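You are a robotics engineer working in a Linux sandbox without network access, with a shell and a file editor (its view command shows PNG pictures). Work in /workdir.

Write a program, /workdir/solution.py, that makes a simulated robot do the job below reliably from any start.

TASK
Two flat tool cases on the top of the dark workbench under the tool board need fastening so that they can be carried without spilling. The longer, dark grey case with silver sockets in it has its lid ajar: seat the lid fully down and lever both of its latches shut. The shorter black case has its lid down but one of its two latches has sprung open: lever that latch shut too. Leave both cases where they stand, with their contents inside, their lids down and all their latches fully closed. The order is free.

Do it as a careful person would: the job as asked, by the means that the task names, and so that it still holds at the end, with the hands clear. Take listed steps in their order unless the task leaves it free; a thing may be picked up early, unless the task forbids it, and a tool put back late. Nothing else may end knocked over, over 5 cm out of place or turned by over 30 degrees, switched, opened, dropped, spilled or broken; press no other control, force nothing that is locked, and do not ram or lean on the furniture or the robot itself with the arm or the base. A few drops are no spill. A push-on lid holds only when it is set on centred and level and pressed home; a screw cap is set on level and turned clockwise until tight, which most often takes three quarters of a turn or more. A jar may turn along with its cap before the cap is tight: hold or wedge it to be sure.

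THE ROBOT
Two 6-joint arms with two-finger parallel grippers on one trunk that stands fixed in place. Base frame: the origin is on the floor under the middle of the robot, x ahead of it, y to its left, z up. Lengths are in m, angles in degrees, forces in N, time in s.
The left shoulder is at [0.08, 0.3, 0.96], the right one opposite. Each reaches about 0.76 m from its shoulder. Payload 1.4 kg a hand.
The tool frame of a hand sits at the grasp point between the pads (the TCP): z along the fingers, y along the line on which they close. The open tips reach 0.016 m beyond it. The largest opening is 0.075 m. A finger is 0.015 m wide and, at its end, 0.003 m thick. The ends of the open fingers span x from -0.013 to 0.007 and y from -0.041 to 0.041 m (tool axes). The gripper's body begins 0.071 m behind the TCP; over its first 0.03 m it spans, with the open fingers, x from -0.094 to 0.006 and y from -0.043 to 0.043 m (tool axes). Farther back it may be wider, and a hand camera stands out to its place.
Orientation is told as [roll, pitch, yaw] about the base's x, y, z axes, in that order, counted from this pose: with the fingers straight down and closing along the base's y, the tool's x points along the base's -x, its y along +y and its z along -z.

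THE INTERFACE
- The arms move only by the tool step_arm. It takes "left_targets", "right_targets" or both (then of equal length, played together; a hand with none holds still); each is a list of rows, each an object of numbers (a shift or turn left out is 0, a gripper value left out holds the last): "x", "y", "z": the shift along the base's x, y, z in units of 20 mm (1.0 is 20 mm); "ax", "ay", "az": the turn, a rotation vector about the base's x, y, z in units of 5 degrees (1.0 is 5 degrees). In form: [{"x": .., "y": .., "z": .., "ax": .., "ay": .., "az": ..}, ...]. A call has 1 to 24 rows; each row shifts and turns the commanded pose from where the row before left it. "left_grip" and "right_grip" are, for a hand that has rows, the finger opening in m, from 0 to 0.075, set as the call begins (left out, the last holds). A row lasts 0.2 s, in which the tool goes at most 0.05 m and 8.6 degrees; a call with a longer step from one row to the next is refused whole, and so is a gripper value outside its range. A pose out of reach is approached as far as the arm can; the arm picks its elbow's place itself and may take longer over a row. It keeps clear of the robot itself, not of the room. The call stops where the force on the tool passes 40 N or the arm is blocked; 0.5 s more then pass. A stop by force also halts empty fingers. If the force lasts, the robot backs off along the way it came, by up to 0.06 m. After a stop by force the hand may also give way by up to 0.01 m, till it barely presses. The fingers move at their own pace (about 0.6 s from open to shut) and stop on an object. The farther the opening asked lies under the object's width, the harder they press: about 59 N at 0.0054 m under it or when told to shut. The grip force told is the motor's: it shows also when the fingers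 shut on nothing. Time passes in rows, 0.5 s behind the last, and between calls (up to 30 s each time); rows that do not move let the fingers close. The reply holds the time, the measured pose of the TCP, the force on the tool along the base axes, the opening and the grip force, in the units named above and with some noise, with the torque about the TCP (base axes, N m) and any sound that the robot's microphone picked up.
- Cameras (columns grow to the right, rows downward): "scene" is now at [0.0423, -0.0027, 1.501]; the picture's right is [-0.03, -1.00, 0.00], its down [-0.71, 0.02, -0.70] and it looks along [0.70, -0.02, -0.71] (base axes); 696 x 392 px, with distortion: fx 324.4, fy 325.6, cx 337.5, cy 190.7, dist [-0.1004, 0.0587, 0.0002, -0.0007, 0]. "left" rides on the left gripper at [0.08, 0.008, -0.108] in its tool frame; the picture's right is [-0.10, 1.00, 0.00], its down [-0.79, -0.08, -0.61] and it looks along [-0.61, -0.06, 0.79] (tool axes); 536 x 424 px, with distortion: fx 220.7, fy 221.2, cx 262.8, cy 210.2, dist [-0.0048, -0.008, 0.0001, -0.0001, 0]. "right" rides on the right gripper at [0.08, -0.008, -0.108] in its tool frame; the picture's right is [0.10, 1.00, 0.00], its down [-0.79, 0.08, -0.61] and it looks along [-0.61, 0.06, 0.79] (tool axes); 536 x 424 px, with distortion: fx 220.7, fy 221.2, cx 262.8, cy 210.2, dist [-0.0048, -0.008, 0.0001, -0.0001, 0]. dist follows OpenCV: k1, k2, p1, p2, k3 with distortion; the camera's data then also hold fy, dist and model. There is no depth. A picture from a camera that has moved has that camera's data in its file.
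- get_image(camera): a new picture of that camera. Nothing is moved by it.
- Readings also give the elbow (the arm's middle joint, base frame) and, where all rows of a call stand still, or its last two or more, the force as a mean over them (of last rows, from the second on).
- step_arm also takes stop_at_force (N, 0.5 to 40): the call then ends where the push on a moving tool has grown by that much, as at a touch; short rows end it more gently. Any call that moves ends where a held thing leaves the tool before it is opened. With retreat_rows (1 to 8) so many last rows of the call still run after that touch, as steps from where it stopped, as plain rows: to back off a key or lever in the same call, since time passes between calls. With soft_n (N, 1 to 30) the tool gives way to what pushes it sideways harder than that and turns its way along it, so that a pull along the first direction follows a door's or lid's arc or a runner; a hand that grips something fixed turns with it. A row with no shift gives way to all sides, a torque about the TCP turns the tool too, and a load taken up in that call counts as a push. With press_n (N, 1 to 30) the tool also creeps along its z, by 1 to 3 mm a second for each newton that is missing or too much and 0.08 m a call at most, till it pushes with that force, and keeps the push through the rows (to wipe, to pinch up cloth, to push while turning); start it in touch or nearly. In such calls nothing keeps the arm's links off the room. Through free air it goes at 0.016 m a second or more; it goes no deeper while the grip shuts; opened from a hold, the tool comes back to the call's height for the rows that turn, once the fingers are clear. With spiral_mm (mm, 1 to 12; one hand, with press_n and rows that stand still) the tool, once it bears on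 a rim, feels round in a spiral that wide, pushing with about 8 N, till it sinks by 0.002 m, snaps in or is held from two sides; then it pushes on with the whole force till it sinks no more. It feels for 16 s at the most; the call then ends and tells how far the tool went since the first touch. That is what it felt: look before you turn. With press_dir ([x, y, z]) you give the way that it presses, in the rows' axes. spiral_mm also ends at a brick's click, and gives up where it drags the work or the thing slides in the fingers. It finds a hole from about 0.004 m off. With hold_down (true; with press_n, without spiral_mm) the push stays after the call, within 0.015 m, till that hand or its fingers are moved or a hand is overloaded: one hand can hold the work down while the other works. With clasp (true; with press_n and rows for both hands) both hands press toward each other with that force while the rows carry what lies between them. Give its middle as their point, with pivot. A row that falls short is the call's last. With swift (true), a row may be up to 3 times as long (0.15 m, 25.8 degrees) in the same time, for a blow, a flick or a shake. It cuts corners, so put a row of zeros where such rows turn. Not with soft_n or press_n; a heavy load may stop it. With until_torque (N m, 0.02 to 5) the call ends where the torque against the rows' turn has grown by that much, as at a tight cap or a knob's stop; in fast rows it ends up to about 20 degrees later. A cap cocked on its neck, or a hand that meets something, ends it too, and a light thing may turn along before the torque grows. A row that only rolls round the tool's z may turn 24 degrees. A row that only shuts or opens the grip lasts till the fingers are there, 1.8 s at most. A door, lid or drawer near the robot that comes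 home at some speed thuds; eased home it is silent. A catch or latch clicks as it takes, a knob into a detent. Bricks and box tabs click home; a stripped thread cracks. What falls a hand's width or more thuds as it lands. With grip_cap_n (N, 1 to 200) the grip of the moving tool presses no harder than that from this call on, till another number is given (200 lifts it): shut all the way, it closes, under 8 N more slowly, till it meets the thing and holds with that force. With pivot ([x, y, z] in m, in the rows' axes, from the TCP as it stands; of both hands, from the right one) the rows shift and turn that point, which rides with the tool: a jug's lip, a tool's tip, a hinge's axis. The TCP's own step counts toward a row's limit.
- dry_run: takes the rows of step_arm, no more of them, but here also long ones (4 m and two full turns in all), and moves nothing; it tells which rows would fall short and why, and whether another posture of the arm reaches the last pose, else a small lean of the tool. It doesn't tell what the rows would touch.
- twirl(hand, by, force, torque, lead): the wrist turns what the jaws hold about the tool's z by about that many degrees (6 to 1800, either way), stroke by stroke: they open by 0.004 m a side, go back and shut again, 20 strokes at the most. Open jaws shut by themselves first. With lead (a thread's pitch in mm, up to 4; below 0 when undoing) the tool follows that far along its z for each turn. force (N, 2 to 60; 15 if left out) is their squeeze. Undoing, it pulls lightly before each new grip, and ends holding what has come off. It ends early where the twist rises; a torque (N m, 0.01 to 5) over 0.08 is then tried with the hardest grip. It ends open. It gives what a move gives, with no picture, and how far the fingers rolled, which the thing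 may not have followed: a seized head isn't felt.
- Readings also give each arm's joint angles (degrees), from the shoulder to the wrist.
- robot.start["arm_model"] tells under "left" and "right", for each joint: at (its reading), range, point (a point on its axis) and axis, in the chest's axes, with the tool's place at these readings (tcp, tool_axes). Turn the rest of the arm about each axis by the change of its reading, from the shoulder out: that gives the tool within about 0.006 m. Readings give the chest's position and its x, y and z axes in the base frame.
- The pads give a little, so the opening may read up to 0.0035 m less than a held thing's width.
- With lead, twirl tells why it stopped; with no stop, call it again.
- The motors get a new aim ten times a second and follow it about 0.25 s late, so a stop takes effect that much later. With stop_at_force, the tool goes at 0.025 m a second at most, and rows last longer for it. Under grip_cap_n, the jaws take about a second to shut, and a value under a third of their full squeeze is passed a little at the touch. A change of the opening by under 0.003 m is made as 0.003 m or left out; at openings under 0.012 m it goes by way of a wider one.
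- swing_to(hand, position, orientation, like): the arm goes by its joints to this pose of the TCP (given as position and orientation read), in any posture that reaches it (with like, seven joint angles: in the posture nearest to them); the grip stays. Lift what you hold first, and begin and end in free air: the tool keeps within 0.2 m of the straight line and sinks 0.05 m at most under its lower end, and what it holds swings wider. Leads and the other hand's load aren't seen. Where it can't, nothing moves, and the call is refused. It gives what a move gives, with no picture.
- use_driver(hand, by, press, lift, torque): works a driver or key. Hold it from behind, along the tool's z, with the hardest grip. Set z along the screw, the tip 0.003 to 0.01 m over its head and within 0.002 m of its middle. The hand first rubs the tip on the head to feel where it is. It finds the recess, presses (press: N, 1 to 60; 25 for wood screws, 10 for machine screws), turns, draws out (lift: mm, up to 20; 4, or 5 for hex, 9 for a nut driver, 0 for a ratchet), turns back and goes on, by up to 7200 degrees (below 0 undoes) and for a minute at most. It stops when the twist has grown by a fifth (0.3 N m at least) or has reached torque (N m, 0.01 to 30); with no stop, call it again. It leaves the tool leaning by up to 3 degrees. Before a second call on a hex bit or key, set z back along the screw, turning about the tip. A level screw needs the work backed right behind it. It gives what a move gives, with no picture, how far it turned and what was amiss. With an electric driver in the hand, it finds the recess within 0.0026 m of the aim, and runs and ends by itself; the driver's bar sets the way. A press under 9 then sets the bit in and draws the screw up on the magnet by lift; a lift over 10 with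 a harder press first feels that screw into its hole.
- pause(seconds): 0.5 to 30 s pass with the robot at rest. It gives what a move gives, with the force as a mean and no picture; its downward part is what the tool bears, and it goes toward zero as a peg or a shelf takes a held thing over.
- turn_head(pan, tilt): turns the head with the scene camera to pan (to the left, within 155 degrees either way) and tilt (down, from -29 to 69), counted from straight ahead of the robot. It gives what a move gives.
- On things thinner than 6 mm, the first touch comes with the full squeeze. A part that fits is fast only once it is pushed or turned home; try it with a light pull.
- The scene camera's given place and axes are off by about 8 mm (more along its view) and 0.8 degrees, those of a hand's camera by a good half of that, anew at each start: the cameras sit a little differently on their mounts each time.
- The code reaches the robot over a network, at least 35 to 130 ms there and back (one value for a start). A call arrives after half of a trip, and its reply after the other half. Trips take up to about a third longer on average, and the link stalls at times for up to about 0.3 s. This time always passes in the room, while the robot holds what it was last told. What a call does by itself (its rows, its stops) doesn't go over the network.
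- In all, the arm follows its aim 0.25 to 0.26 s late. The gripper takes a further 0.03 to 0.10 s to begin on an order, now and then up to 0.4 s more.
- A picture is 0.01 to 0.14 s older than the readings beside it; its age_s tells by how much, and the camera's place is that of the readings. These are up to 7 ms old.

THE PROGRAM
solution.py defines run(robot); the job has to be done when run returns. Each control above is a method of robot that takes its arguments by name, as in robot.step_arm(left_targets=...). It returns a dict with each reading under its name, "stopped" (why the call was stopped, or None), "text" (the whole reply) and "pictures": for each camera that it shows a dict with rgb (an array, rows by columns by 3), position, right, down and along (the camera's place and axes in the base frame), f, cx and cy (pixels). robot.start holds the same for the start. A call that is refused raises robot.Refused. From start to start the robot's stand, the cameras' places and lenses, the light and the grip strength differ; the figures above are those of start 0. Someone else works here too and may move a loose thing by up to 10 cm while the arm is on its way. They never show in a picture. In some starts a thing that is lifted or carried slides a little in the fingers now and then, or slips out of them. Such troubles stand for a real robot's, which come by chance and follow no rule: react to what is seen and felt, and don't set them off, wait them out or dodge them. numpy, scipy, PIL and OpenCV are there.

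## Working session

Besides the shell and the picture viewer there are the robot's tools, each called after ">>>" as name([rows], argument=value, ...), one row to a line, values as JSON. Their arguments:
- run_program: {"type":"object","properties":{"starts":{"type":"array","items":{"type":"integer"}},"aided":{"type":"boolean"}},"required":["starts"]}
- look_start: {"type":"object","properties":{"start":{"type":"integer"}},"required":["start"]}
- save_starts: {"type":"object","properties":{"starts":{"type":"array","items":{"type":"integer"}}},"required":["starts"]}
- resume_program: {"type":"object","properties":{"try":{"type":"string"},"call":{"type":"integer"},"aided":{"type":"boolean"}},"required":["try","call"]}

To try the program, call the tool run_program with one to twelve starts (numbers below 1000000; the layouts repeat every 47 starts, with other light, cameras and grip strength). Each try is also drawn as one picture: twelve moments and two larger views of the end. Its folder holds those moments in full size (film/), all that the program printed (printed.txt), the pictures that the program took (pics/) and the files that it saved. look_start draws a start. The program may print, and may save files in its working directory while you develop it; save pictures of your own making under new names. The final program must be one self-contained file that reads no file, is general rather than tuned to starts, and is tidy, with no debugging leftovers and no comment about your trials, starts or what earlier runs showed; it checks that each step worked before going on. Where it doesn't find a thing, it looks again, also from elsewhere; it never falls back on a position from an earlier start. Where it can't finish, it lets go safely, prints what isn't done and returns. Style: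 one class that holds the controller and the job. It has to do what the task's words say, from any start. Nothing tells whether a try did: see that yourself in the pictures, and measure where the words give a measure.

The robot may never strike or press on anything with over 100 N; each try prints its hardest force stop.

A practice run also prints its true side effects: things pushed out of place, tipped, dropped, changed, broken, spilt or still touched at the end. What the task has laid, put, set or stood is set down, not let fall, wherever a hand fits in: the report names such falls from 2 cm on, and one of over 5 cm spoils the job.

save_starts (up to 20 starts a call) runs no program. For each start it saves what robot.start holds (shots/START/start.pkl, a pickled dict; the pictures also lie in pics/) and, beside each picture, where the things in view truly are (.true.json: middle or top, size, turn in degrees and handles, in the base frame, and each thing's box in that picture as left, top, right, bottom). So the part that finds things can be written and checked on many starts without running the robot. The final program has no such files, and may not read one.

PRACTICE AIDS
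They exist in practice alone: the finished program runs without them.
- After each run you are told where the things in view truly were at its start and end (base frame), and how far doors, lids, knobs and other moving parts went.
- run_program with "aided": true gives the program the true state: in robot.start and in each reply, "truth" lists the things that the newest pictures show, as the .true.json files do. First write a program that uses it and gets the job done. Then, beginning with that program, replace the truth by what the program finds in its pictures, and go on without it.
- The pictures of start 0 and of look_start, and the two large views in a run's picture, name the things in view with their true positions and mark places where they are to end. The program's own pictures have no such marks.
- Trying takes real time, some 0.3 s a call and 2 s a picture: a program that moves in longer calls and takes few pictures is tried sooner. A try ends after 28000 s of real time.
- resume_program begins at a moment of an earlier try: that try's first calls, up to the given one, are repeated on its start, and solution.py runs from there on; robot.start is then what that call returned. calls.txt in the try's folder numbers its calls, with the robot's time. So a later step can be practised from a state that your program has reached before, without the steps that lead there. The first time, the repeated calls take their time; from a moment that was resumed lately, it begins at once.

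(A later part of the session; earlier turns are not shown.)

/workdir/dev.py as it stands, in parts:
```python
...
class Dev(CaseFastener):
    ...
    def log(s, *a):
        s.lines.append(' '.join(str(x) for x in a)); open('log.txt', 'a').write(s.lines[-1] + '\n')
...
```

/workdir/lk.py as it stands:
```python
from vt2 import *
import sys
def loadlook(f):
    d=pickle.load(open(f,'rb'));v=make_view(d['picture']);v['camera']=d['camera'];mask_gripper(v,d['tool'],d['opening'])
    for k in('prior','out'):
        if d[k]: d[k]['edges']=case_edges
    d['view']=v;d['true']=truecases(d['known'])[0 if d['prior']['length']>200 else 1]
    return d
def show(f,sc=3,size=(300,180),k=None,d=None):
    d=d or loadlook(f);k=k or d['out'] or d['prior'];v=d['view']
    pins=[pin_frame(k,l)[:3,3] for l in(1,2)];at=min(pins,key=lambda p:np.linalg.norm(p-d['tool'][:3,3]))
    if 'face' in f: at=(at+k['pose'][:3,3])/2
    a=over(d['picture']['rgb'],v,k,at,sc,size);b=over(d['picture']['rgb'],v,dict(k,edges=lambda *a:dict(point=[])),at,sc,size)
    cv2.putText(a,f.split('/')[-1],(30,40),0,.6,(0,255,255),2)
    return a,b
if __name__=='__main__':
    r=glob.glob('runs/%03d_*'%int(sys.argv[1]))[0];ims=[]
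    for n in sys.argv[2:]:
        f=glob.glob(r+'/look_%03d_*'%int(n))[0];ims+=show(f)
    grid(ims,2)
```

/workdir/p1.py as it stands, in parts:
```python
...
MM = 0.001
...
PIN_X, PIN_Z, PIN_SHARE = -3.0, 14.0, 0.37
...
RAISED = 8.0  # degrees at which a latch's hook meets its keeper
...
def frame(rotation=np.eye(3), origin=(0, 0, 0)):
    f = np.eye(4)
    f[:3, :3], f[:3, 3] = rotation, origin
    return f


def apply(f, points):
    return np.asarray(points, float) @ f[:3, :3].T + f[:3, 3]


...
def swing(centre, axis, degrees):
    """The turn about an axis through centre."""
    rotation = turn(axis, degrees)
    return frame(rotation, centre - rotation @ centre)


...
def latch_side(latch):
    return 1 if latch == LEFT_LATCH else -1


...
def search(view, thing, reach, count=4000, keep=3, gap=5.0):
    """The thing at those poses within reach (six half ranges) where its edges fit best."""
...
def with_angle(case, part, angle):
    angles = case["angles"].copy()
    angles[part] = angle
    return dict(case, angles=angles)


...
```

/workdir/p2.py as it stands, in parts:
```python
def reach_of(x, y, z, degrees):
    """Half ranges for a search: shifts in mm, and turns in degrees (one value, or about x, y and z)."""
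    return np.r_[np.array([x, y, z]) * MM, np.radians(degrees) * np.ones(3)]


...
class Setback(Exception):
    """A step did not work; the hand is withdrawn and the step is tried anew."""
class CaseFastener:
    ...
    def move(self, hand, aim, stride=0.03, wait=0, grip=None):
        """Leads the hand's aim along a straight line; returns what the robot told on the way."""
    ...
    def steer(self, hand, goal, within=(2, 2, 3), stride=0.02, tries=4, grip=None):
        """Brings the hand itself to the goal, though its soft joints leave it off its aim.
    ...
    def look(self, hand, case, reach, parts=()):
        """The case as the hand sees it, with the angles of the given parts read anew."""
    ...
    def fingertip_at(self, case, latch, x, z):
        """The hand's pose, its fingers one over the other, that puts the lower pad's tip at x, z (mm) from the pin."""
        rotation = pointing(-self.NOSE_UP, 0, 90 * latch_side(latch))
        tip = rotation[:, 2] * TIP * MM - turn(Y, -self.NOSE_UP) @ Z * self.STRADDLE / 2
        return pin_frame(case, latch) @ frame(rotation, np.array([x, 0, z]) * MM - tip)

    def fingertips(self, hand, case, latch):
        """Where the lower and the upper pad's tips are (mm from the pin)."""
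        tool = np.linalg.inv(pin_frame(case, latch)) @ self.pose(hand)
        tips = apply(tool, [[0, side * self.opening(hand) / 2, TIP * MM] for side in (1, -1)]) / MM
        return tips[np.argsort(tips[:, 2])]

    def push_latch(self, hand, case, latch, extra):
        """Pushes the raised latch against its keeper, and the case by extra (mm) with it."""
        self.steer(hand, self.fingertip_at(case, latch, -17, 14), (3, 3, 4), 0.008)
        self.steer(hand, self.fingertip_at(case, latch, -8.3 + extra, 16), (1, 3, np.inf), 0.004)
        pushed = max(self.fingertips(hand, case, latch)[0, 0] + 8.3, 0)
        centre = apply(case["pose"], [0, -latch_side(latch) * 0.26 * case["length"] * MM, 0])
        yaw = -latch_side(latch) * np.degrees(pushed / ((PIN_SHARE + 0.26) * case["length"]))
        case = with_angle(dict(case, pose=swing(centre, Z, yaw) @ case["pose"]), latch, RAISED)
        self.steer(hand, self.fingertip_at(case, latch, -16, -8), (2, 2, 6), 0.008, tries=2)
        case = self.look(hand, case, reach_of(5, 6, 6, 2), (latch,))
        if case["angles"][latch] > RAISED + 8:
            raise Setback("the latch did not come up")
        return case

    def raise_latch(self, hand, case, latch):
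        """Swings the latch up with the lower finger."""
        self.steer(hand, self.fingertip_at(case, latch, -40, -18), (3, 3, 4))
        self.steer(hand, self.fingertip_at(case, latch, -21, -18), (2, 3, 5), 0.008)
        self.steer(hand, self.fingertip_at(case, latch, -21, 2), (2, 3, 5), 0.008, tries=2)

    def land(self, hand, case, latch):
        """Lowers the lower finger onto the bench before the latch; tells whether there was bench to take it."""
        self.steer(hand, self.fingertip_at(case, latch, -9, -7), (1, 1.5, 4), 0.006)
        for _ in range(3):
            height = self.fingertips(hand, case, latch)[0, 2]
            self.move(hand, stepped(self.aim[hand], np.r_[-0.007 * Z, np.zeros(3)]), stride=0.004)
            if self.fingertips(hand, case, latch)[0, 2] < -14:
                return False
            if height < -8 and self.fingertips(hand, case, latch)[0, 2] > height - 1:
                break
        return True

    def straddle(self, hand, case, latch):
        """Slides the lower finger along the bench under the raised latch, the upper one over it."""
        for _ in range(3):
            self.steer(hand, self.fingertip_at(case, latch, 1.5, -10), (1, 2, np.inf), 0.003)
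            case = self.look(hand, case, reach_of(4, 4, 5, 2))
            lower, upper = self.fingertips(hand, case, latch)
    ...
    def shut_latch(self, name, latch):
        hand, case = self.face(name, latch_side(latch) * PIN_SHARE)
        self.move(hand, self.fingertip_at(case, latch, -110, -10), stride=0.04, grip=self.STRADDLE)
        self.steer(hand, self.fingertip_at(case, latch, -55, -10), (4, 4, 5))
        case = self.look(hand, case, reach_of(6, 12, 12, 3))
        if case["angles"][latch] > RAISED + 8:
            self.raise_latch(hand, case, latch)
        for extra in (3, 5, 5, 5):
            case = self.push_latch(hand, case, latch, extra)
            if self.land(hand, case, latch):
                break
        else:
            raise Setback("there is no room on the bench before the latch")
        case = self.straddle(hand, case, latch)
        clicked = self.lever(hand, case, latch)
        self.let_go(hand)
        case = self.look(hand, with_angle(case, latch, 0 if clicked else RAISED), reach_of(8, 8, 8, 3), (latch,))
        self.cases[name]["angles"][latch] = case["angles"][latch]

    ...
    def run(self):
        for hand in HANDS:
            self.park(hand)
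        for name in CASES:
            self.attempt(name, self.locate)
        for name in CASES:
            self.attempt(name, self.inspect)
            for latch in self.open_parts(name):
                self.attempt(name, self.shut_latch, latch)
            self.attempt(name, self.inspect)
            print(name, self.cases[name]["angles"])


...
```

View /workdir/v/a.png

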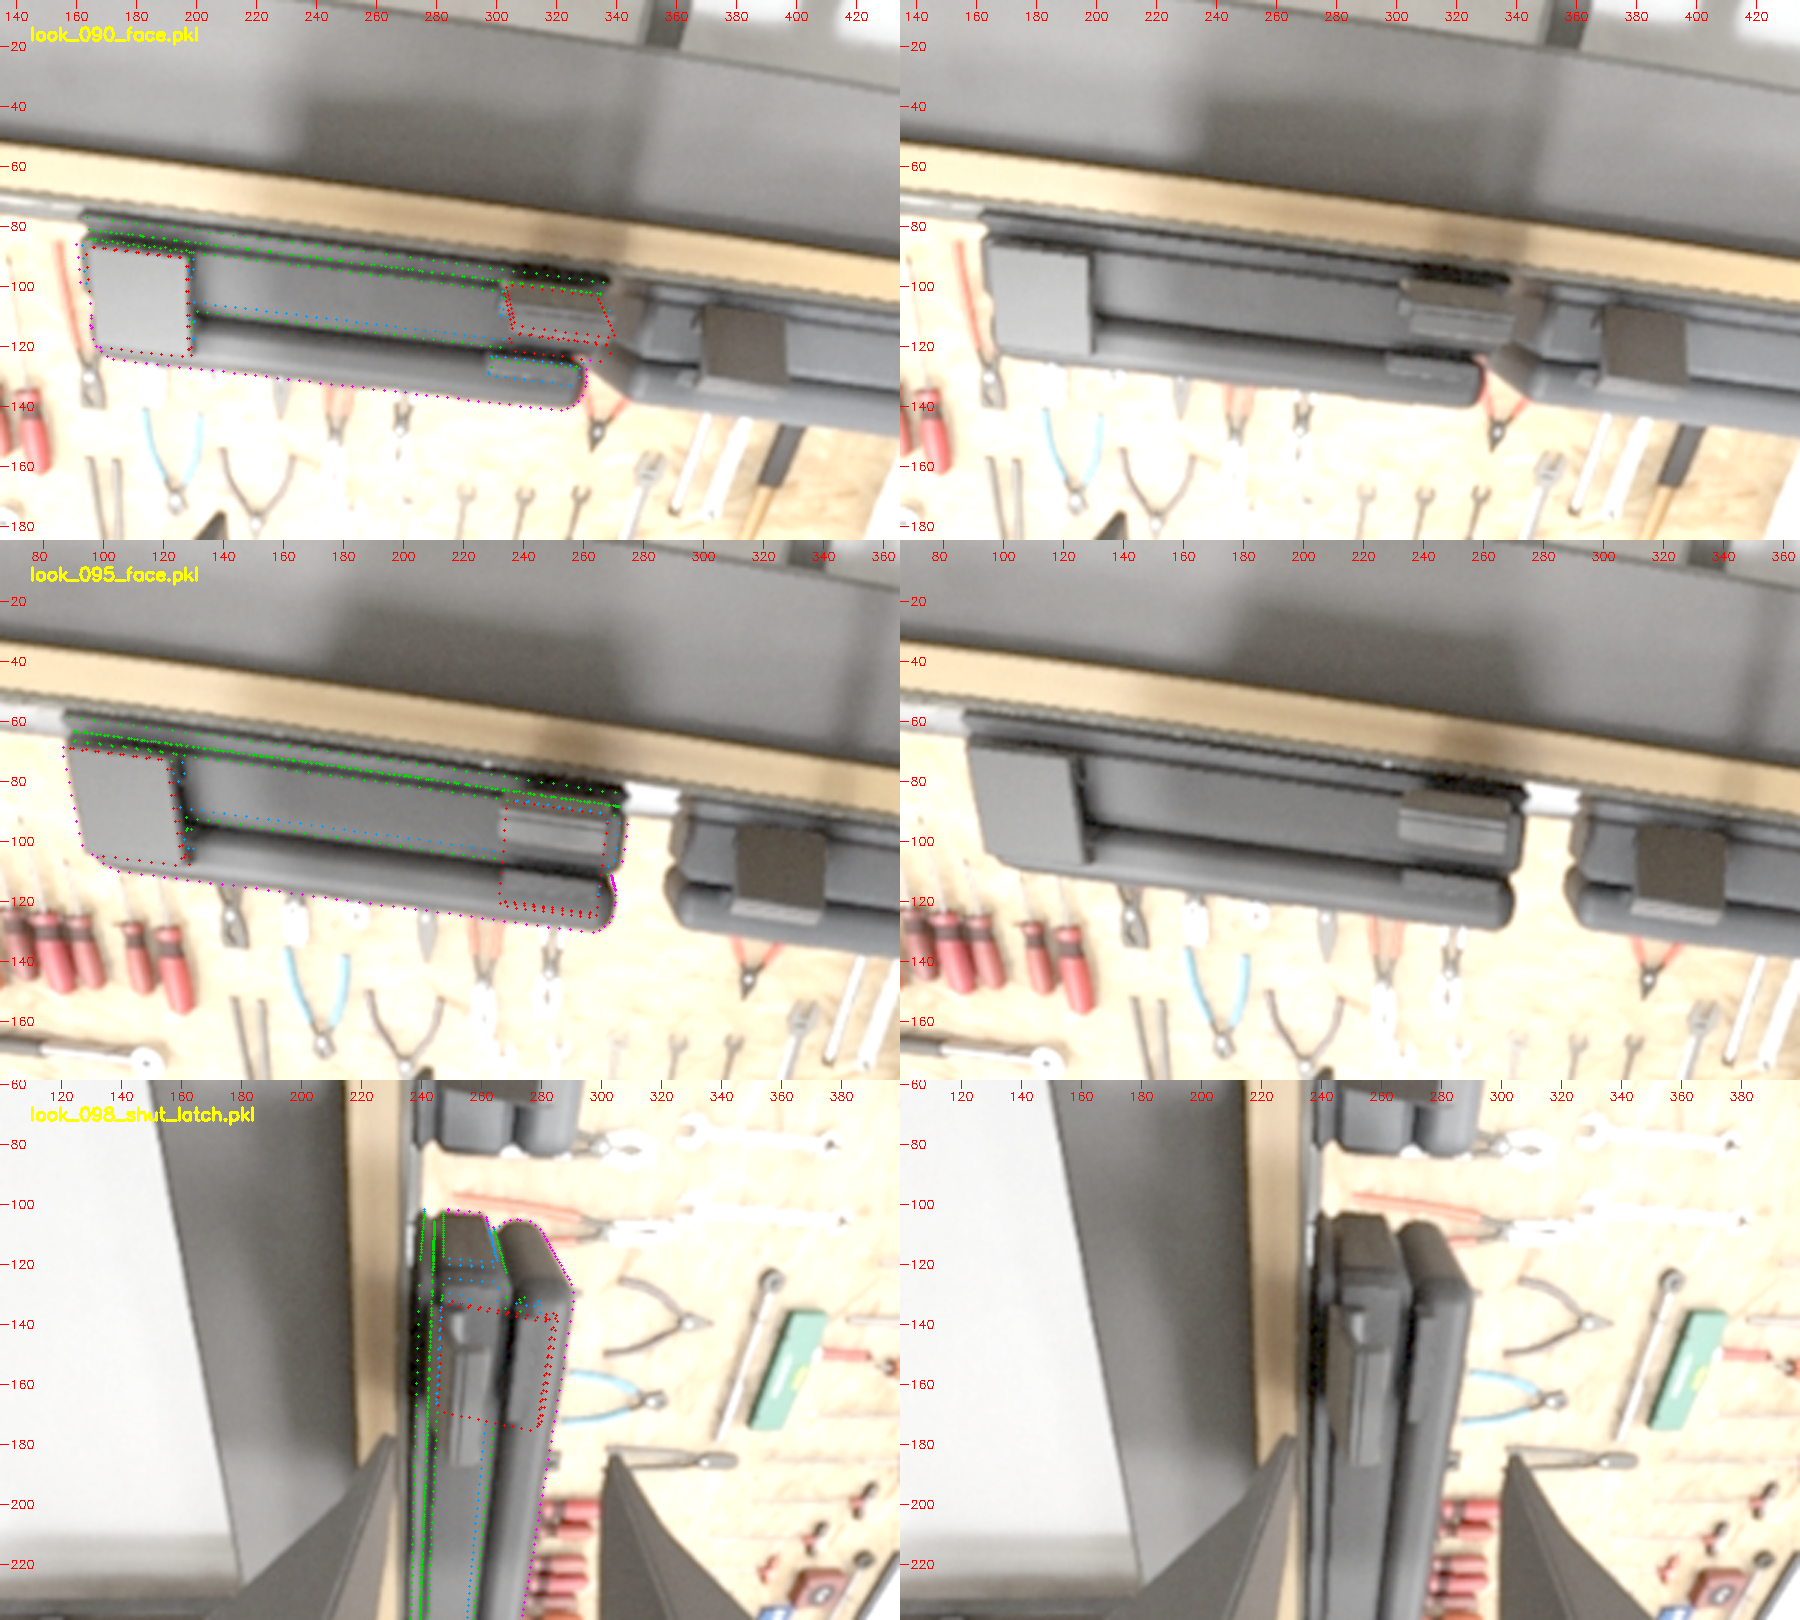

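```bash
cd /workdir; python - <<'E'
s=open('p2.py').read()
a=s.index("    def push_latch(");b=s.index("    def land(")
s=s[:a]+'''    def raise_latch(self, hand, case, latch):
        """Swings the latch half way up with the lower finger."""
        self.steer(hand, self.fingertip_at(case, latch, -40, -9), (3, 3, 3))
        self.steer(hand, self.fingertip_at(case, latch, -22, -9), (2, 3, np.inf), 0.008)
        self.steer(hand, self.fingertip_at(case, latch, -22, 9), (2, 3, 4), 0.008)

    def push_latch(self, hand, case, latch, extra):
        """Pushes the latch against its keeper, and the case by extra (mm) with it."""
        height = self.fingertip_at(case, latch, -20, 16)[2, 3]
        self.move(hand, frame(self.aim[hand][:3, :3], np.r_[self.aim[hand][:2, 3], height]), 0.008)
        self.steer(hand, self.fingertip_at(case, latch, -8.5 + extra, 16), (1, 3, np.inf), 0.004)
        pushed = max(self.fingertips(hand, case, latch)[0, 0] + 8.5, 0)
        centre = apply(case["pose"], [0, -latch_side(latch) * 0.26 * case["length"] * MM, 0])
        yaw = -latch_side(latch) * np.degrees(pushed / ((PIN_SHARE + 0.26) * case["length"]))
        case = with_angle(dict(case, pose=swing(centre, Z, yaw) @ case["pose"]), latch, RAISED)
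        self.steer(hand, self.fingertip_at(case, latch, -18, 16), (3, 3, np.inf), 0.008)
        self.steer(hand, self.fingertip_at(case, latch, -18, -6), (3, 3, 5), 0.008, tries=2)
        case = self.look(hand, case, reach_of(5, 6, 6, 2), (latch,))
        if case["angles"][latch] > RAISED + 8:
            raise Setback("the latch did not come up")
        return case

'''+s[b:]
s=s.replace('''        case = self.look(hand, case, reach_of(6, 12, 12, 3))
        if case["angles"]''','''        case = self.look(hand, case, reach_of(6, 12, 12, 3), (latch,))
        case = self.look(hand, case, reach_of(4, 4, 4, 2), (latch,))
        if case["angles"]''')
s=s.replace("for extra in (3, 5, 5, 5):","for extra in (0.5, 5, 5, 5):")
s=s.replace("self.fingertip_at(case, latch, -9, -7), (1, 1.5, 4)","self.fingertip_at(case, latch, -8, -7), (1, 1.5, 4)")
s=s.replace("            print(name, self.cases[name][\"angles\"])\n","")
open('p2.py','w').write(s)
E
cat > lg.py <<'E'
import sys,glob,re
r=glob.glob('runs/%03d_*'%int(sys.argv[1]))[0]
lo,hi=(int(sys.argv[2]),int(sys.argv[3])) if len(sys.argv)>3 else (0,9999)
pat=sys.argv[4] if len(sys.argv)>4 else (sys.argv[2] if len(sys.argv)==3 else '')
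last={}
for l in open(r+'/log.txt'):
    n=int(l.split()[0]);l=l.rstrip()
    m=re.search(r'  ?S\[.*| B\[.*',l);st=m.group(0) if m else '';l=l[:len(l)-len(st)]
    if not lo<=n<=hi or ' park ' in l or 'face*' in l or not re.search(pat,l): continue
    o=''
    for k,v in re.findall(r'([SB])(\[[^SB]*)',st):
        v=v.strip().replace('-0.0','0').replace('80.0','80').replace('0.0','0') if 0 else v.strip().replace('-0.0 ','0 ').replace('80.0','80')
        if last.get(k)!=v: o+=' '+k+v
        last[k]=v
    l=re.sub(r'\. ',' ',l);l=re.sub(r'\.\]',']',l);l=re.sub(r'\s+',' ',l).replace('[ ','[').replace(' ]',']').replace('-0 ','0 ').replace('-0]','0]')
    l=re.sub(r'F \[(\S+), (\S+), (\S+)\]',lambda m:'F%.0f,%.0f'%(float(m[1]),float(m[3])),l)
    print(l.strip()+o)
E
cat p1.py p2.py dev.py > solution.py
```

```text
(no output)
```

>>> run_program(starts=[0,1,2], aided=true)

```text
start 0: the program ran to its end; ended at 186 s after 130 calls; force stops 0; side effects: none; picture: runs/029_start0/film.png
truly, at the start (base frame, m): bit case left latch middle [0.564, -0.13, 1.087], turned to 80.0 degrees (shut 0.0, open 80.0); socket set case lid middle [0.646, 0.05, 1.136], turned to 29.7 degrees (shut 0.0, open 105.0); socket set case left latch middle [0.57, 0.146, 1.087], turned to 80.0 degrees (shut 0.0, open 80.0); socket set case right latch middle [0.57, -0.046, 1.087], turned to 80.0 degrees (shut 0.0, open 80.0); bit case right latch middle [0.576, -0.27, 1.105], turned to 0.0 degrees (shut 0.0, open 80.0); bit case middle [0.622, -0.2, 1.091], turned -90.0 degrees; quarter-inch socket middle [0.614, 0.155, 1.092], turned -90.0 degrees; bit case lid middle [0.623, -0.2, 1.116], turned to -0.0 degrees (shut 0.0, open 105.0); quarter-inch socket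 middle [0.614, 0.125, 1.092], turned -90.0 degrees; quarter-inch socket middle [0.614, 0.095, 1.092], turned -90.0 degrees; quarter-inch socket middle [0.614, 0.065, 1.092], turned -90.0 degrees; glove tub middle [0.7, 0.207, 0.665], turned -90.0 degrees; socket set case middle [0.632, 0.05, 1.089], turned -90.0 degrees; quarter-inch socket middle [0.614, 0.035, 1.092], turned -90.0 degrees; patch kit case right latch middle [0.718, 0.415, 1.1], turned to 0.0 degrees (shut 0.0, open 80.0); pannier bag middle [0.78, 0.387, 0.764], turned -90.0 degrees
truly, at the end (base frame, m): bit case left latch middle [0.576, -0.122, 1.096], turned to 47.7 degrees (shut 0.0, open 80.0); socket set case lid middle [0.645, 0.049, 1.115], turned to -0.0 degrees (shut 0.0, open 105.0); socket set case left latch middle [0.596, 0.147, 1.106], turned to 0.0 degrees (shut 0.0, open 80.0); socket set case right latch middle [0.586, -0.045, 1.104], turned to 15.4 degrees (shut 0.0, open 80.0); bit case right latch middle [0.572, -0.263, 1.105], turned to 0.0 degrees (shut 0.0, open 80.0); bit case middle [0.624, -0.198, 1.091], turned -96.0 degrees; bit case lid middle [0.625, -0.198, 1.116], turned to -0.0 degrees (shut 0.0, open 105.0); patch kit case right latch middle [0.718, 0.415, 1.1], turned to 0.0 degrees (shut 0.0, open 80.0); patch kit case left latch middle [0.708, 0.489, 1.1], turned to 0.0 degrees (shut 0.0, open 80.0); socket set case middle [0.643, 0.049, 1.089], turned -92.0 degrees; saddle bag middle [0.68, 0.579, 1.095], turned -80.0 degrees; patch kit case middle [0.752, 0.457, 1.087], turned -82.0 degrees; bench mat middle [0.76, -0.443, 1.076], turned -89.0 degrees; patch kit case lid middle [0.754, 0.458, 1.107], turned to -0.0 degrees (shut 0.0, open 105.0)
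truly, parts that move: bit case left latch turns from 0 (shut) to 80 (open) degrees: 80 at the start, 47.7 to 80 on the way, 47.7 at the end; socket set case lid turns from 0 (shut) to 105 (open) degrees: 29.7 at the start, -0 to 29.7 on the way, -0 at the end; socket set case left latch turns from 0 (shut) to 80 (open) degrees: 80 at the start, 0 to 80 on the way, 0 at the end; socket set case right latch turns from 0 (shut) to 80 (open) degrees: 80 at the start, 15.4 to 80 on the way, 15.4 at the end; bit case right latch turns from 0 (shut) to 80 (open) degrees: 0 at the start, 0 to 0 on the way, 0 at the end; bit case lid turns from 0 (shut) to 105 (open) degrees: -0 at the start, -0 to -0 on the way, -0 at the end; patch kit case right latch turns from 0 (shut) to 80 (open) degrees: 0 at the start, 0 to 0 on the way, 0 at the end; patch kit case left latch turns from 0 (shut) to 80 (open) degrees: 0 at the start, 0 to 0 on the way, 0 at the end
socket case: the latch did not come up
bit case: the right hand does not see it clearly

start 1: the program ran to its end; ended at 222 s after 162 calls; force stops 1, the hardest at 40 N; side effects: none; picture: runs/029_start1/film.png
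truly, at the start (base frame, m): bit case left latch middle [0.614, -0.08, 1.087], turned to 80.0 degrees (shut 0.0, open 80.0); socket set case lid middle [0.696, 0.1, 1.136], turned to 29.7 degrees (shut 0.0, open 105.0); socket set case left latch middle [0.62, 0.196, 1.087], turned to 80.0 degrees (shut 0.0, open 80.0); socket set case right latch middle [0.62, 0.004, 1.087], turned to 80.0 degrees (shut 0.0, open 80.0); bit case right latch middle [0.626, -0.22, 1.105], turned to 0.0 degrees (shut 0.0, open 80.0); quarter-inch socket middle [0.664, 0.205, 1.092], turned -90.0 degrees; quarter-inch socket middle [0.664, 0.175, 1.092], turned -90.0 degrees; quarter-inch socket middle [0.664, 0.145, 1.092], turned -90.0 degrees; bit case middle [0.672, -0.15, 1.091], turned -90.0 degrees; quarter-inch socket middle [0.664, 0.115, 1.092], turned -90.0 degrees; bit case lid middle [0.673, -0.15, 1.116], turned to -0.0 degrees (shut 0.0, open 105.0); quarter-inch socket middle [0.664, 0.085, 1.092], turned -90.0 degrees; socket set case middle [0.682, 0.1, 1.089], turned -90.0 degrees; quarter-inch socket middle [0.664, 0.055, 1.092], turned -90.0 degrees; glove tub middle [0.75, 0.257, 0.665], turned -90.0 degrees
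truly, at the end (base frame, m): bit case left latch middle [0.627, -0.073, 1.097], turned to 42.4 degrees (shut 0.0, open 80.0); socket set case lid middle [0.694, 0.099, 1.115], turned to -0.0 degrees (shut 0.0, open 105.0); socket set case left latch middle [0.638, 0.198, 1.101], turned to 33.1 degrees (shut 0.0, open 80.0); socket set case right latch middle [0.634, 0.006, 1.105], turned to 10.4 degrees (shut 0.0, open 80.0); bit case right latch middle [0.622, -0.213, 1.105], turned to 0.0 degrees (shut 0.0, open 80.0); bit case middle [0.674, -0.148, 1.091], turned -96.0 degrees; bit case lid middle [0.675, -0.148, 1.116], turned to -0.0 degrees (shut 0.0, open 105.0); socket set case middle [0.691, 0.099, 1.089], turned -93.0 degrees; patch kit case right latch middle [0.768, 0.465, 1.1], turned to 0.0 degrees (shut 0.0, open 80.0); patch kit case left latch middle [0.758, 0.539, 1.1], turned to 0.0 degrees (shut 0.0, open 80.0); bench mat middle [0.81, -0.393, 1.076], turned -89.0 degrees
truly, parts that move: bit case left latch turns from 0 (shut) to 80 (open) degrees: 80 at the start, 42.4 to 80 on the way, 42.4 at the end; socket set case lid turns from 0 (shut) to 105 (open) degrees: 29.7 at the start, -0 to 29.7 on the way, -0 at the end; socket set case left latch turns from 0 (shut) to 80 (open) degrees: 80 at the start, 33.1 to 80 on the way, 33.1 at the end; socket set case right latch turns from 0 (shut) to 80 (open) degrees: 80 at the start, 10.4 to 80 on the way, 10.4 at the end; bit case right latch turns from 0 (shut) to 80 (open) degrees: 0 at the start, 0 to 0 on the way, 0 at the end; bit case lid turns from 0 (shut) to 105 (open) degrees: -0 at the start, -0 to -0 on the way, -0 at the end; patch kit case right latch turns from 0 (shut) to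 80 (open) degrees: 0 at the start, 0 to 0 on the way, 0 at the end; patch kit case left latch turns from 0 (shut) to 80 (open) degrees: 0 at the start, 0 to 0 on the way, 0 at the end
socket case: the left arm was stopped: stopped in row 2 (left hand): the force on the tool passed its limit at 40 N (the readings are from after the stop); the commanded pose is now the measured one
socket case: there is no room on the bench before the latch
bit case: the right hand does not see it clearly

start 2: the program ran to its end; ended at 217 s after 153 calls; force stops 0; side effects: none; picture: runs/029_start2/film.png
truly, at the start (base frame, m): bit case left latch middle [0.664, -0.13, 1.087], turned to 80.0 degrees (shut 0.0, open 80.0); socket set case lid middle [0.746, 0.05, 1.136], turned to 29.7 degrees (shut 0.0, open 105.0); socket set case left latch middle [0.67, 0.146, 1.087], turned to 80.0 degrees (shut 0.0, open 80.0); socket set case right latch middle [0.67, -0.046, 1.087], turned to 80.0 degrees (shut 0.0, open 80.0); bit case right latch middle [0.676, -0.27, 1.105], turned to 0.0 degrees (shut 0.0, open 80.0); bit case middle [0.722, -0.2, 1.091], turned -90.0 degrees; quarter-inch socket middle [0.714, 0.155, 1.092], turned -90.0 degrees; bit case lid middle [0.723, -0.2, 1.116], turned to -0.0 degrees (shut 0.0, open 105.0); quarter-inch socket middle [0.714, 0.125, 1.092], turned -90.0 degrees; quarter-inch socket middle [0.714, 0.095, 1.092], turned -90.0 degrees; quarter-inch socket middle [0.714, 0.065, 1.092], turned -90.0 degrees
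truly, at the end (base frame, m): bit case left latch middle [0.678, -0.121, 1.099], turned to 38.2 degrees (shut 0.0, open 80.0); socket set case lid middle [0.757, 0.043, 1.115], turned to -0.0 degrees (shut 0.0, open 105.0); socket set case left latch middle [0.707, 0.145, 1.101], turned to 30.6 degrees (shut 0.0, open 80.0); socket set case right latch middle [0.696, -0.048, 1.106], turned to 0.0 degrees (shut 0.0, open 80.0); bit case right latch middle [0.67, -0.262, 1.105], turned to 0.0 degrees (shut 0.0, open 80.0); bit case middle [0.724, -0.197, 1.091], turned -97.0 degrees; bit case lid middle [0.725, -0.197, 1.116], turned to -0.0 degrees (shut 0.0, open 105.0)
truly, parts that move: bit case left latch turns from 0 (shut) to 80 (open) degrees: 80 at the start, 38.2 to 80 on the way, 38.2 at the end; socket set case lid turns from 0 (shut) to 105 (open) degrees: 29.7 at the start, -0 to 29.7 on the way, -0 at the end; socket set case left latch turns from 0 (shut) to 80 (open) degrees: 80 at the start, 30.5 to 80 on the way, 30.6 at the end; socket set case right latch turns from 0 (shut) to 80 (open) degrees: 80 at the start, -0 to 80 on the way, 0 at the end; bit case right latch turns from 0 (shut) to 80 (open) degrees: 0 at the start, 0 to 0 on the way, 0 at the end; bit case lid turns from 0 (shut) to 105 (open) degrees: -0 at the start, -0 to -0 on the way, -0 at the end; patch kit case right latch turns from 0 (shut) to 80 (open) degrees: 0 at the start, 0 to 0 on the way, 0 at the end; patch kit case lid turns from 0 (shut) to 105 (open) degrees: -0 at the start, -0 to -0 on the way, -0 at the end
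socket case: the fingers did not get round the latch
bit case: the right hand does not see it clearly
```

```bash
cd /workdir; ls runs | tail -4; sed -i 's#^r=glob.glob.*#r=glob.glob("runs/%03d_start%s"%(int(sys.argv[1].split(":")[0]),(sys.argv[1]+":*").split(":")[1]))[0]#' lg.py; sed -i "s#r=glob.glob('runs/%03d_\*'%int(sys.argv\[1\]))\[0\]#r=glob.glob('runs/%03d_start%s'%(int(sys.argv[1].split(':')[0]),(sys.argv[1]+':*').split(':')[1]))[0]#" lk.py; python lg.py 29:0 25 125 | grep -v -E "lever|let_go"
```

```text
028_start0
029_start0
029_start1
029_start2
25 LOOK shut_latch match 0.72 moved [-4.3 4.8 -6.8 -0.1 0.9 -0.7] angles [0.2 80.5 79.7] tips [-54 -7.2 -5.8] [-59.8 -7.9 41.9] S[0 80 80]8 3 t0 B[0 80 0.0]0 0 t2
26 LOOK shut_latch match 0.72 moved [-0.3 0.1 -0.1 0 0 -0.2] angles [0.2 80.6 79.7] tips [-53.9 -7.5 -5.7] [-59.7 -8.2 41.9]
27 raise_latch* l [-40.1 -0.4 -9.1] e [-3 0 4] [0 -1 0] F-5,0 T-0.04 w48.0
28 raise_latch* l [-22.8 -0.5 -9] e [-4 0 5] [0 -1 0] F-6,1 T0.00 w48.0
29 raise_latch* l [-19.2 0.8 -3.9] e [0 0 -8] [1 1 0] F1,-3 T-0.10 w48.0
30 raise_latch* l [-20.5 0.6 0.1] e [1 0 -14] [1 2 0] F2,-3 T0.00 w48.0 S[0 73.0 80]8 3 t0
31 raise_latch* l [-21.3 -1 2.9] e [2 -2 -18] [1 3 0] F-2,-4 T-0.02 w48.0 S[0 66.0 80]8 3 t0
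32 raise_latch* l [-21.4 0.1 8] e [3 -1 -17] [1 3 0] F0,-4 T0.05 w48.0 S[0 54.9 80]8 3 t0
33 push_latch l [-21.6 0.1 15.4] e [1 -1 -1] [0 1 0] F-1,1 T0.14 w48.0 S[0 40.9 80]8 3 t0
34 push_latch* l [-12.6 0.4 15.5] e [-4 0 -1] [0 1 0] F-7,-0 T-0.01 w48.0 S[0 30.5 80]11 4 t0
35 push_latch* l [-9.8 0.5 17.8] e [-6 1 1] [0 0 0] F-5,0 T0.00 w48.0 S[0 20.8 80]11 4 t0
36 push_latch* l [-6.4 0 19.8] e [-5 2 3] [0 0 0] F-4,0 T0.00 w48.0 S[0 11.6 80]11 4 t0
37 push_latch* l [-11 -0.7 13] e [2 0 -3] [0 1 0] F3,-2 T0.05 w48.0 S[0 11.5 80]11 4 t0
38 push_latch* l [-15.6 0.1 11.9] e [2 0 -4] [0 1 0] F4,-0 T0.08 w48.0
39 push_latch* l [-18.7 -0.1 0.7] e [1 1 2] [0 0 0] F3,0 T0.02 w48.0
40 push_latch* l [-19.7 -0.3 -1.5] e [-1 1 5] [0 -1 0] F-0,1 T-0.02 w48.0
41 LOOK push_latch match 0.63 moved [0.4 -1.6 0.1 0 -0.9 0.1] angles [0.2 11.7 79.7] tips [-19.9 1.4 -1.2] [-24.8 1.7 46.6]
42 land* l [-11.5 -0.7 -9.2] e [-4 0 3] [0 0 0] F-5,0 T-0.02 w48.0
43 land* l [-8.7 -1.1 -6.9] e [-4 -1 3] [0 0 0] F-4,0 T-0.03 w48.0
44 land l [-7.8 -1.2 -9.5] e [-3 -1 7] [0 0 0] F-1,2 T0.05 w48.0
45 land l [-7 -1.5 -9.6] e [-3 -1 14] [-1 -2 0] F-0,3 T0.10 w48.0
46 straddle* l [-2.7 -0.6 -8.6] e [-8 -1 15] [-1 -2 0] F-7,2 T-0.03 w48.0
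47 straddle* l [1.4 -0.4 -7.1] e [-8 -1 17] [-1 -2 0] F-9,2 T0.11 w47.7
48 LOOK straddle match 0.67 moved [0.5 3.3 -2.3 0.2 0.3 0.1] angles [0.2 11.7 79.7] tips [1.3 -3.8 -5.3] [-5.7 -3.2 41.9]
65 LOOK shut_latch match 0.61 moved [1.7 -3 4.9 -0.4 0.6 -0.5] angles [0.2 2.8 79.7] tips [-38.3 0.6 -11.2] [-29.1 0 30.4]
68 SCENE socket case match 0.55 0.51 [590.3 66.7 1075.7] -2.2
70 LOOK face match 0.69 moved [4.3 -12.9 10.6 1.9 -1 -1.6] angles [0 2.6 79.8]
71 shut_latch r [-110.2 -2.5 -4.2] e [-1 -3 6] [1 0 -1] F0,3 T0.07 w48.0
72 shut_latch* r [-58.4 -0.2 -12.1] e [-4 -3 3] [0 0 0] F-7,-0 T-0.02 w48.0
73 LOOK shut_latch match 0.65 moved [-3.3 -5.8 -1.2 0.1 0.5 0.8] angles [0 2.6 80] tips [-56.7 6.7 -11.6] [-62.2 7.4 36.1]
74 LOOK shut_latch match 0.66 moved [-0.6 -0.3 0.7 0 -0.1 -0.1] angles [0 2.6 79.8] tips [-56 7 -12.1] [-61.4 7.7 35.6]
75 raise_latch* r [-39.6 -0.3 -10.2] e [-4 -3 2] [0 0 0] F-4,0 T-0.04 w48.0
76 raise_latch* r [-21.8 1.1 -8.1] e [-4 -2 5] [0 -1 0] F-4,-0 T-0.05 w48.0
77 raise_latch* r [-19.7 2.7 -9] e [0 2 -13] [-1 1 0] F-0,-3 T-0.01 w48.0
78 raise_latch* r [-20 2.1 -1.2] e [2 4 -19] [-2 2 0] F-1,-4 T0.04 w48.0 S[0 0.0 76.4]13 4 t0
79 raise_latch* r [-21.7 0.8 9.9] e [2 4 -16] [-2 2 0] F2,-2 T-0.02 w48.0 S[0 0.0 53.3]13 4 t0
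80 push_latch r [-22.2 0.2 12.7] e [1 3 -4] [-1 1 0] F5,-0 T0.11 w48.0 S[0 0.0 47.7]13 4 t0
81 push_latch* r [-12.4 -1.8 18.9] e [-4 1 2] [0 0 0] F-6,0 T0.04 w48.0 S[0 0.0 26.8]13 7 t0
82 push_latch* r [-8.2 -1.3 20.1] e [-4 -1 4] [0 0 0] F-5,-0 T0.00 w48.0 S[0 0.0 19.5]14 8 t0
83 push_latch* r [-6.8 -0.5 20.9] e [-4 -2 4] [0 0 0] F-6,1 T-0.02 w48.0 S[0 0.0 15.4]14 8 t0
84 push_latch* r [-11.4 2.2 18.2] e [2 -1 2] [0 0 0] F4,2 T0.04 w48.0
85 push_latch* r [-15 2.8 10.2] e [4 2 -6] [0 1 0] F5,-0 T0.01 w48.0
86 push_latch* r [-19.8 -1 -4.7] e [2 1 -5] [0 1 0] F4,-1 T0.10 w48.0
87 LOOK push_latch match 0.61 moved [-0.1 1.7 0.5 -0.2 -0.2 0.5] angles [0 2.6 19.8] tips [-20.6 -2.5 -5.3] [-25.4 -2.5 42.4]
92 SCENE socket case match 0.56 0.50 [592.7 65.6 1076.1] -1.4
94 LOOK face match 0.74 moved [2.3 -21.5 17 -3.2 -2.1 0.3] angles [-0.1 -0.2 21.2]
97 SCENE bit case match 0.57 0.58 [571.3 -180.3 1082.3] -1.1
99 LOOK face match 0.62 moved [10.9 -18.8 1.9 1.2 -2.9 0.5] angles [0.3 74.6 1]
102 SCENE bit case match 0.57 0.55 [570.9 -180.8 1081.1] -0.1
104 LOOK face match 0.69 moved [10.6 -16.4 0.5 2.2 -2 0.6] angles [0.5 80.7 -0.6]
105 shut_latch r [-109.2 1.5 -6.4] e [1 1 4] [0 0 0] F2,1 T0.05 w48.0
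106 shut_latch* r [-58.4 -0.8 -12.2] e [-3 1 1] [0 0 0] F-4,-1 T-0.09 w48.0
107 LOOK shut_latch match 0.67 moved [-3 -3.8 2.1 -0.1 -1 -0.4] angles [0.5 79.7 -0.6] tips [-56 2.5 -13.3] [-60.2 2.3 34.5]
108 LOOK shut_latch match 0.67 moved [-0.4 -0.1 0.5 0 -0.3 -0.1] angles [0.5 79.5 -0.6] tips [-55.7 2.5 -13.6] [-59.7 2.4 34.3]
109 raise_latch* r [-39.2 -0.1 -10.5] e [-2 0 0] [0 0 0] F-4,0 T0.01 w48.0
110 raise_latch* r [-22.3 -0.5 -8.3] e [-2 0 3] [0 0 0] F-4,1 T-0.05 w48.0
111 raise_latch* r [-20 0.3 -3.6] e [1 1 -9] [0 1 0] F-0,-4 T-0.04 w48.0 B[0 79.7 0.0]0 0 t2
112 raise_latch* r [-20.6 0 -0.9] e [3 1 -16] [-1 2 0] F1,-4 T-0.07 w48.0 B[0 73.7 0.0]-1 0 t2
113 raise_latch* r [-21.4 -0.3 4.9] e [4 1 -17] [-1 3 0] F1,-3 T0.01 w48.0 B[0 60.4 0.0]-1 0 t2
114 push_latch r [-21.3 -0.7 8.5] e [4 0 -8] [-1 2 0] F-0,0 T0.12 w48.0 B[0 51.8 0.0]-1 0 t2
115 push_latch* r [-14.1 4.6 7.7] e [-2 5 -8] [-1 2 1] F-5,-0 T0.10 w48.0 B[0 50.8 0.0]6 -5 t2
116 push_latch* r [-9.2 2.1 7.8] e [-1 6 -7] [-1 1 1] F-5,0 T0.05 w48.0 B[0 47.7 0.0]10 -5 t2
117 push_latch* r [-13.3 -0.6 9.8] e [4 5 -6] [-1 1 1] F5,-1 T0.09 w48.0
118 push_latch* r [-16.6 -1.7 12.1] e [4 3 -4] [-1 1 1] F5,0 T0.08 w48.0
119 push_latch* r [-20 -3.5 4.4] e [1 -1 6] [0 0 0] F-1,3 T0.08 w48.0
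120 push_latch* r [-18.6 -0.3 -7.2] e [1 0 2] [0 0 0] F-1,1 T0.05 w48.0
121 LOOK push_latch FAILED
```

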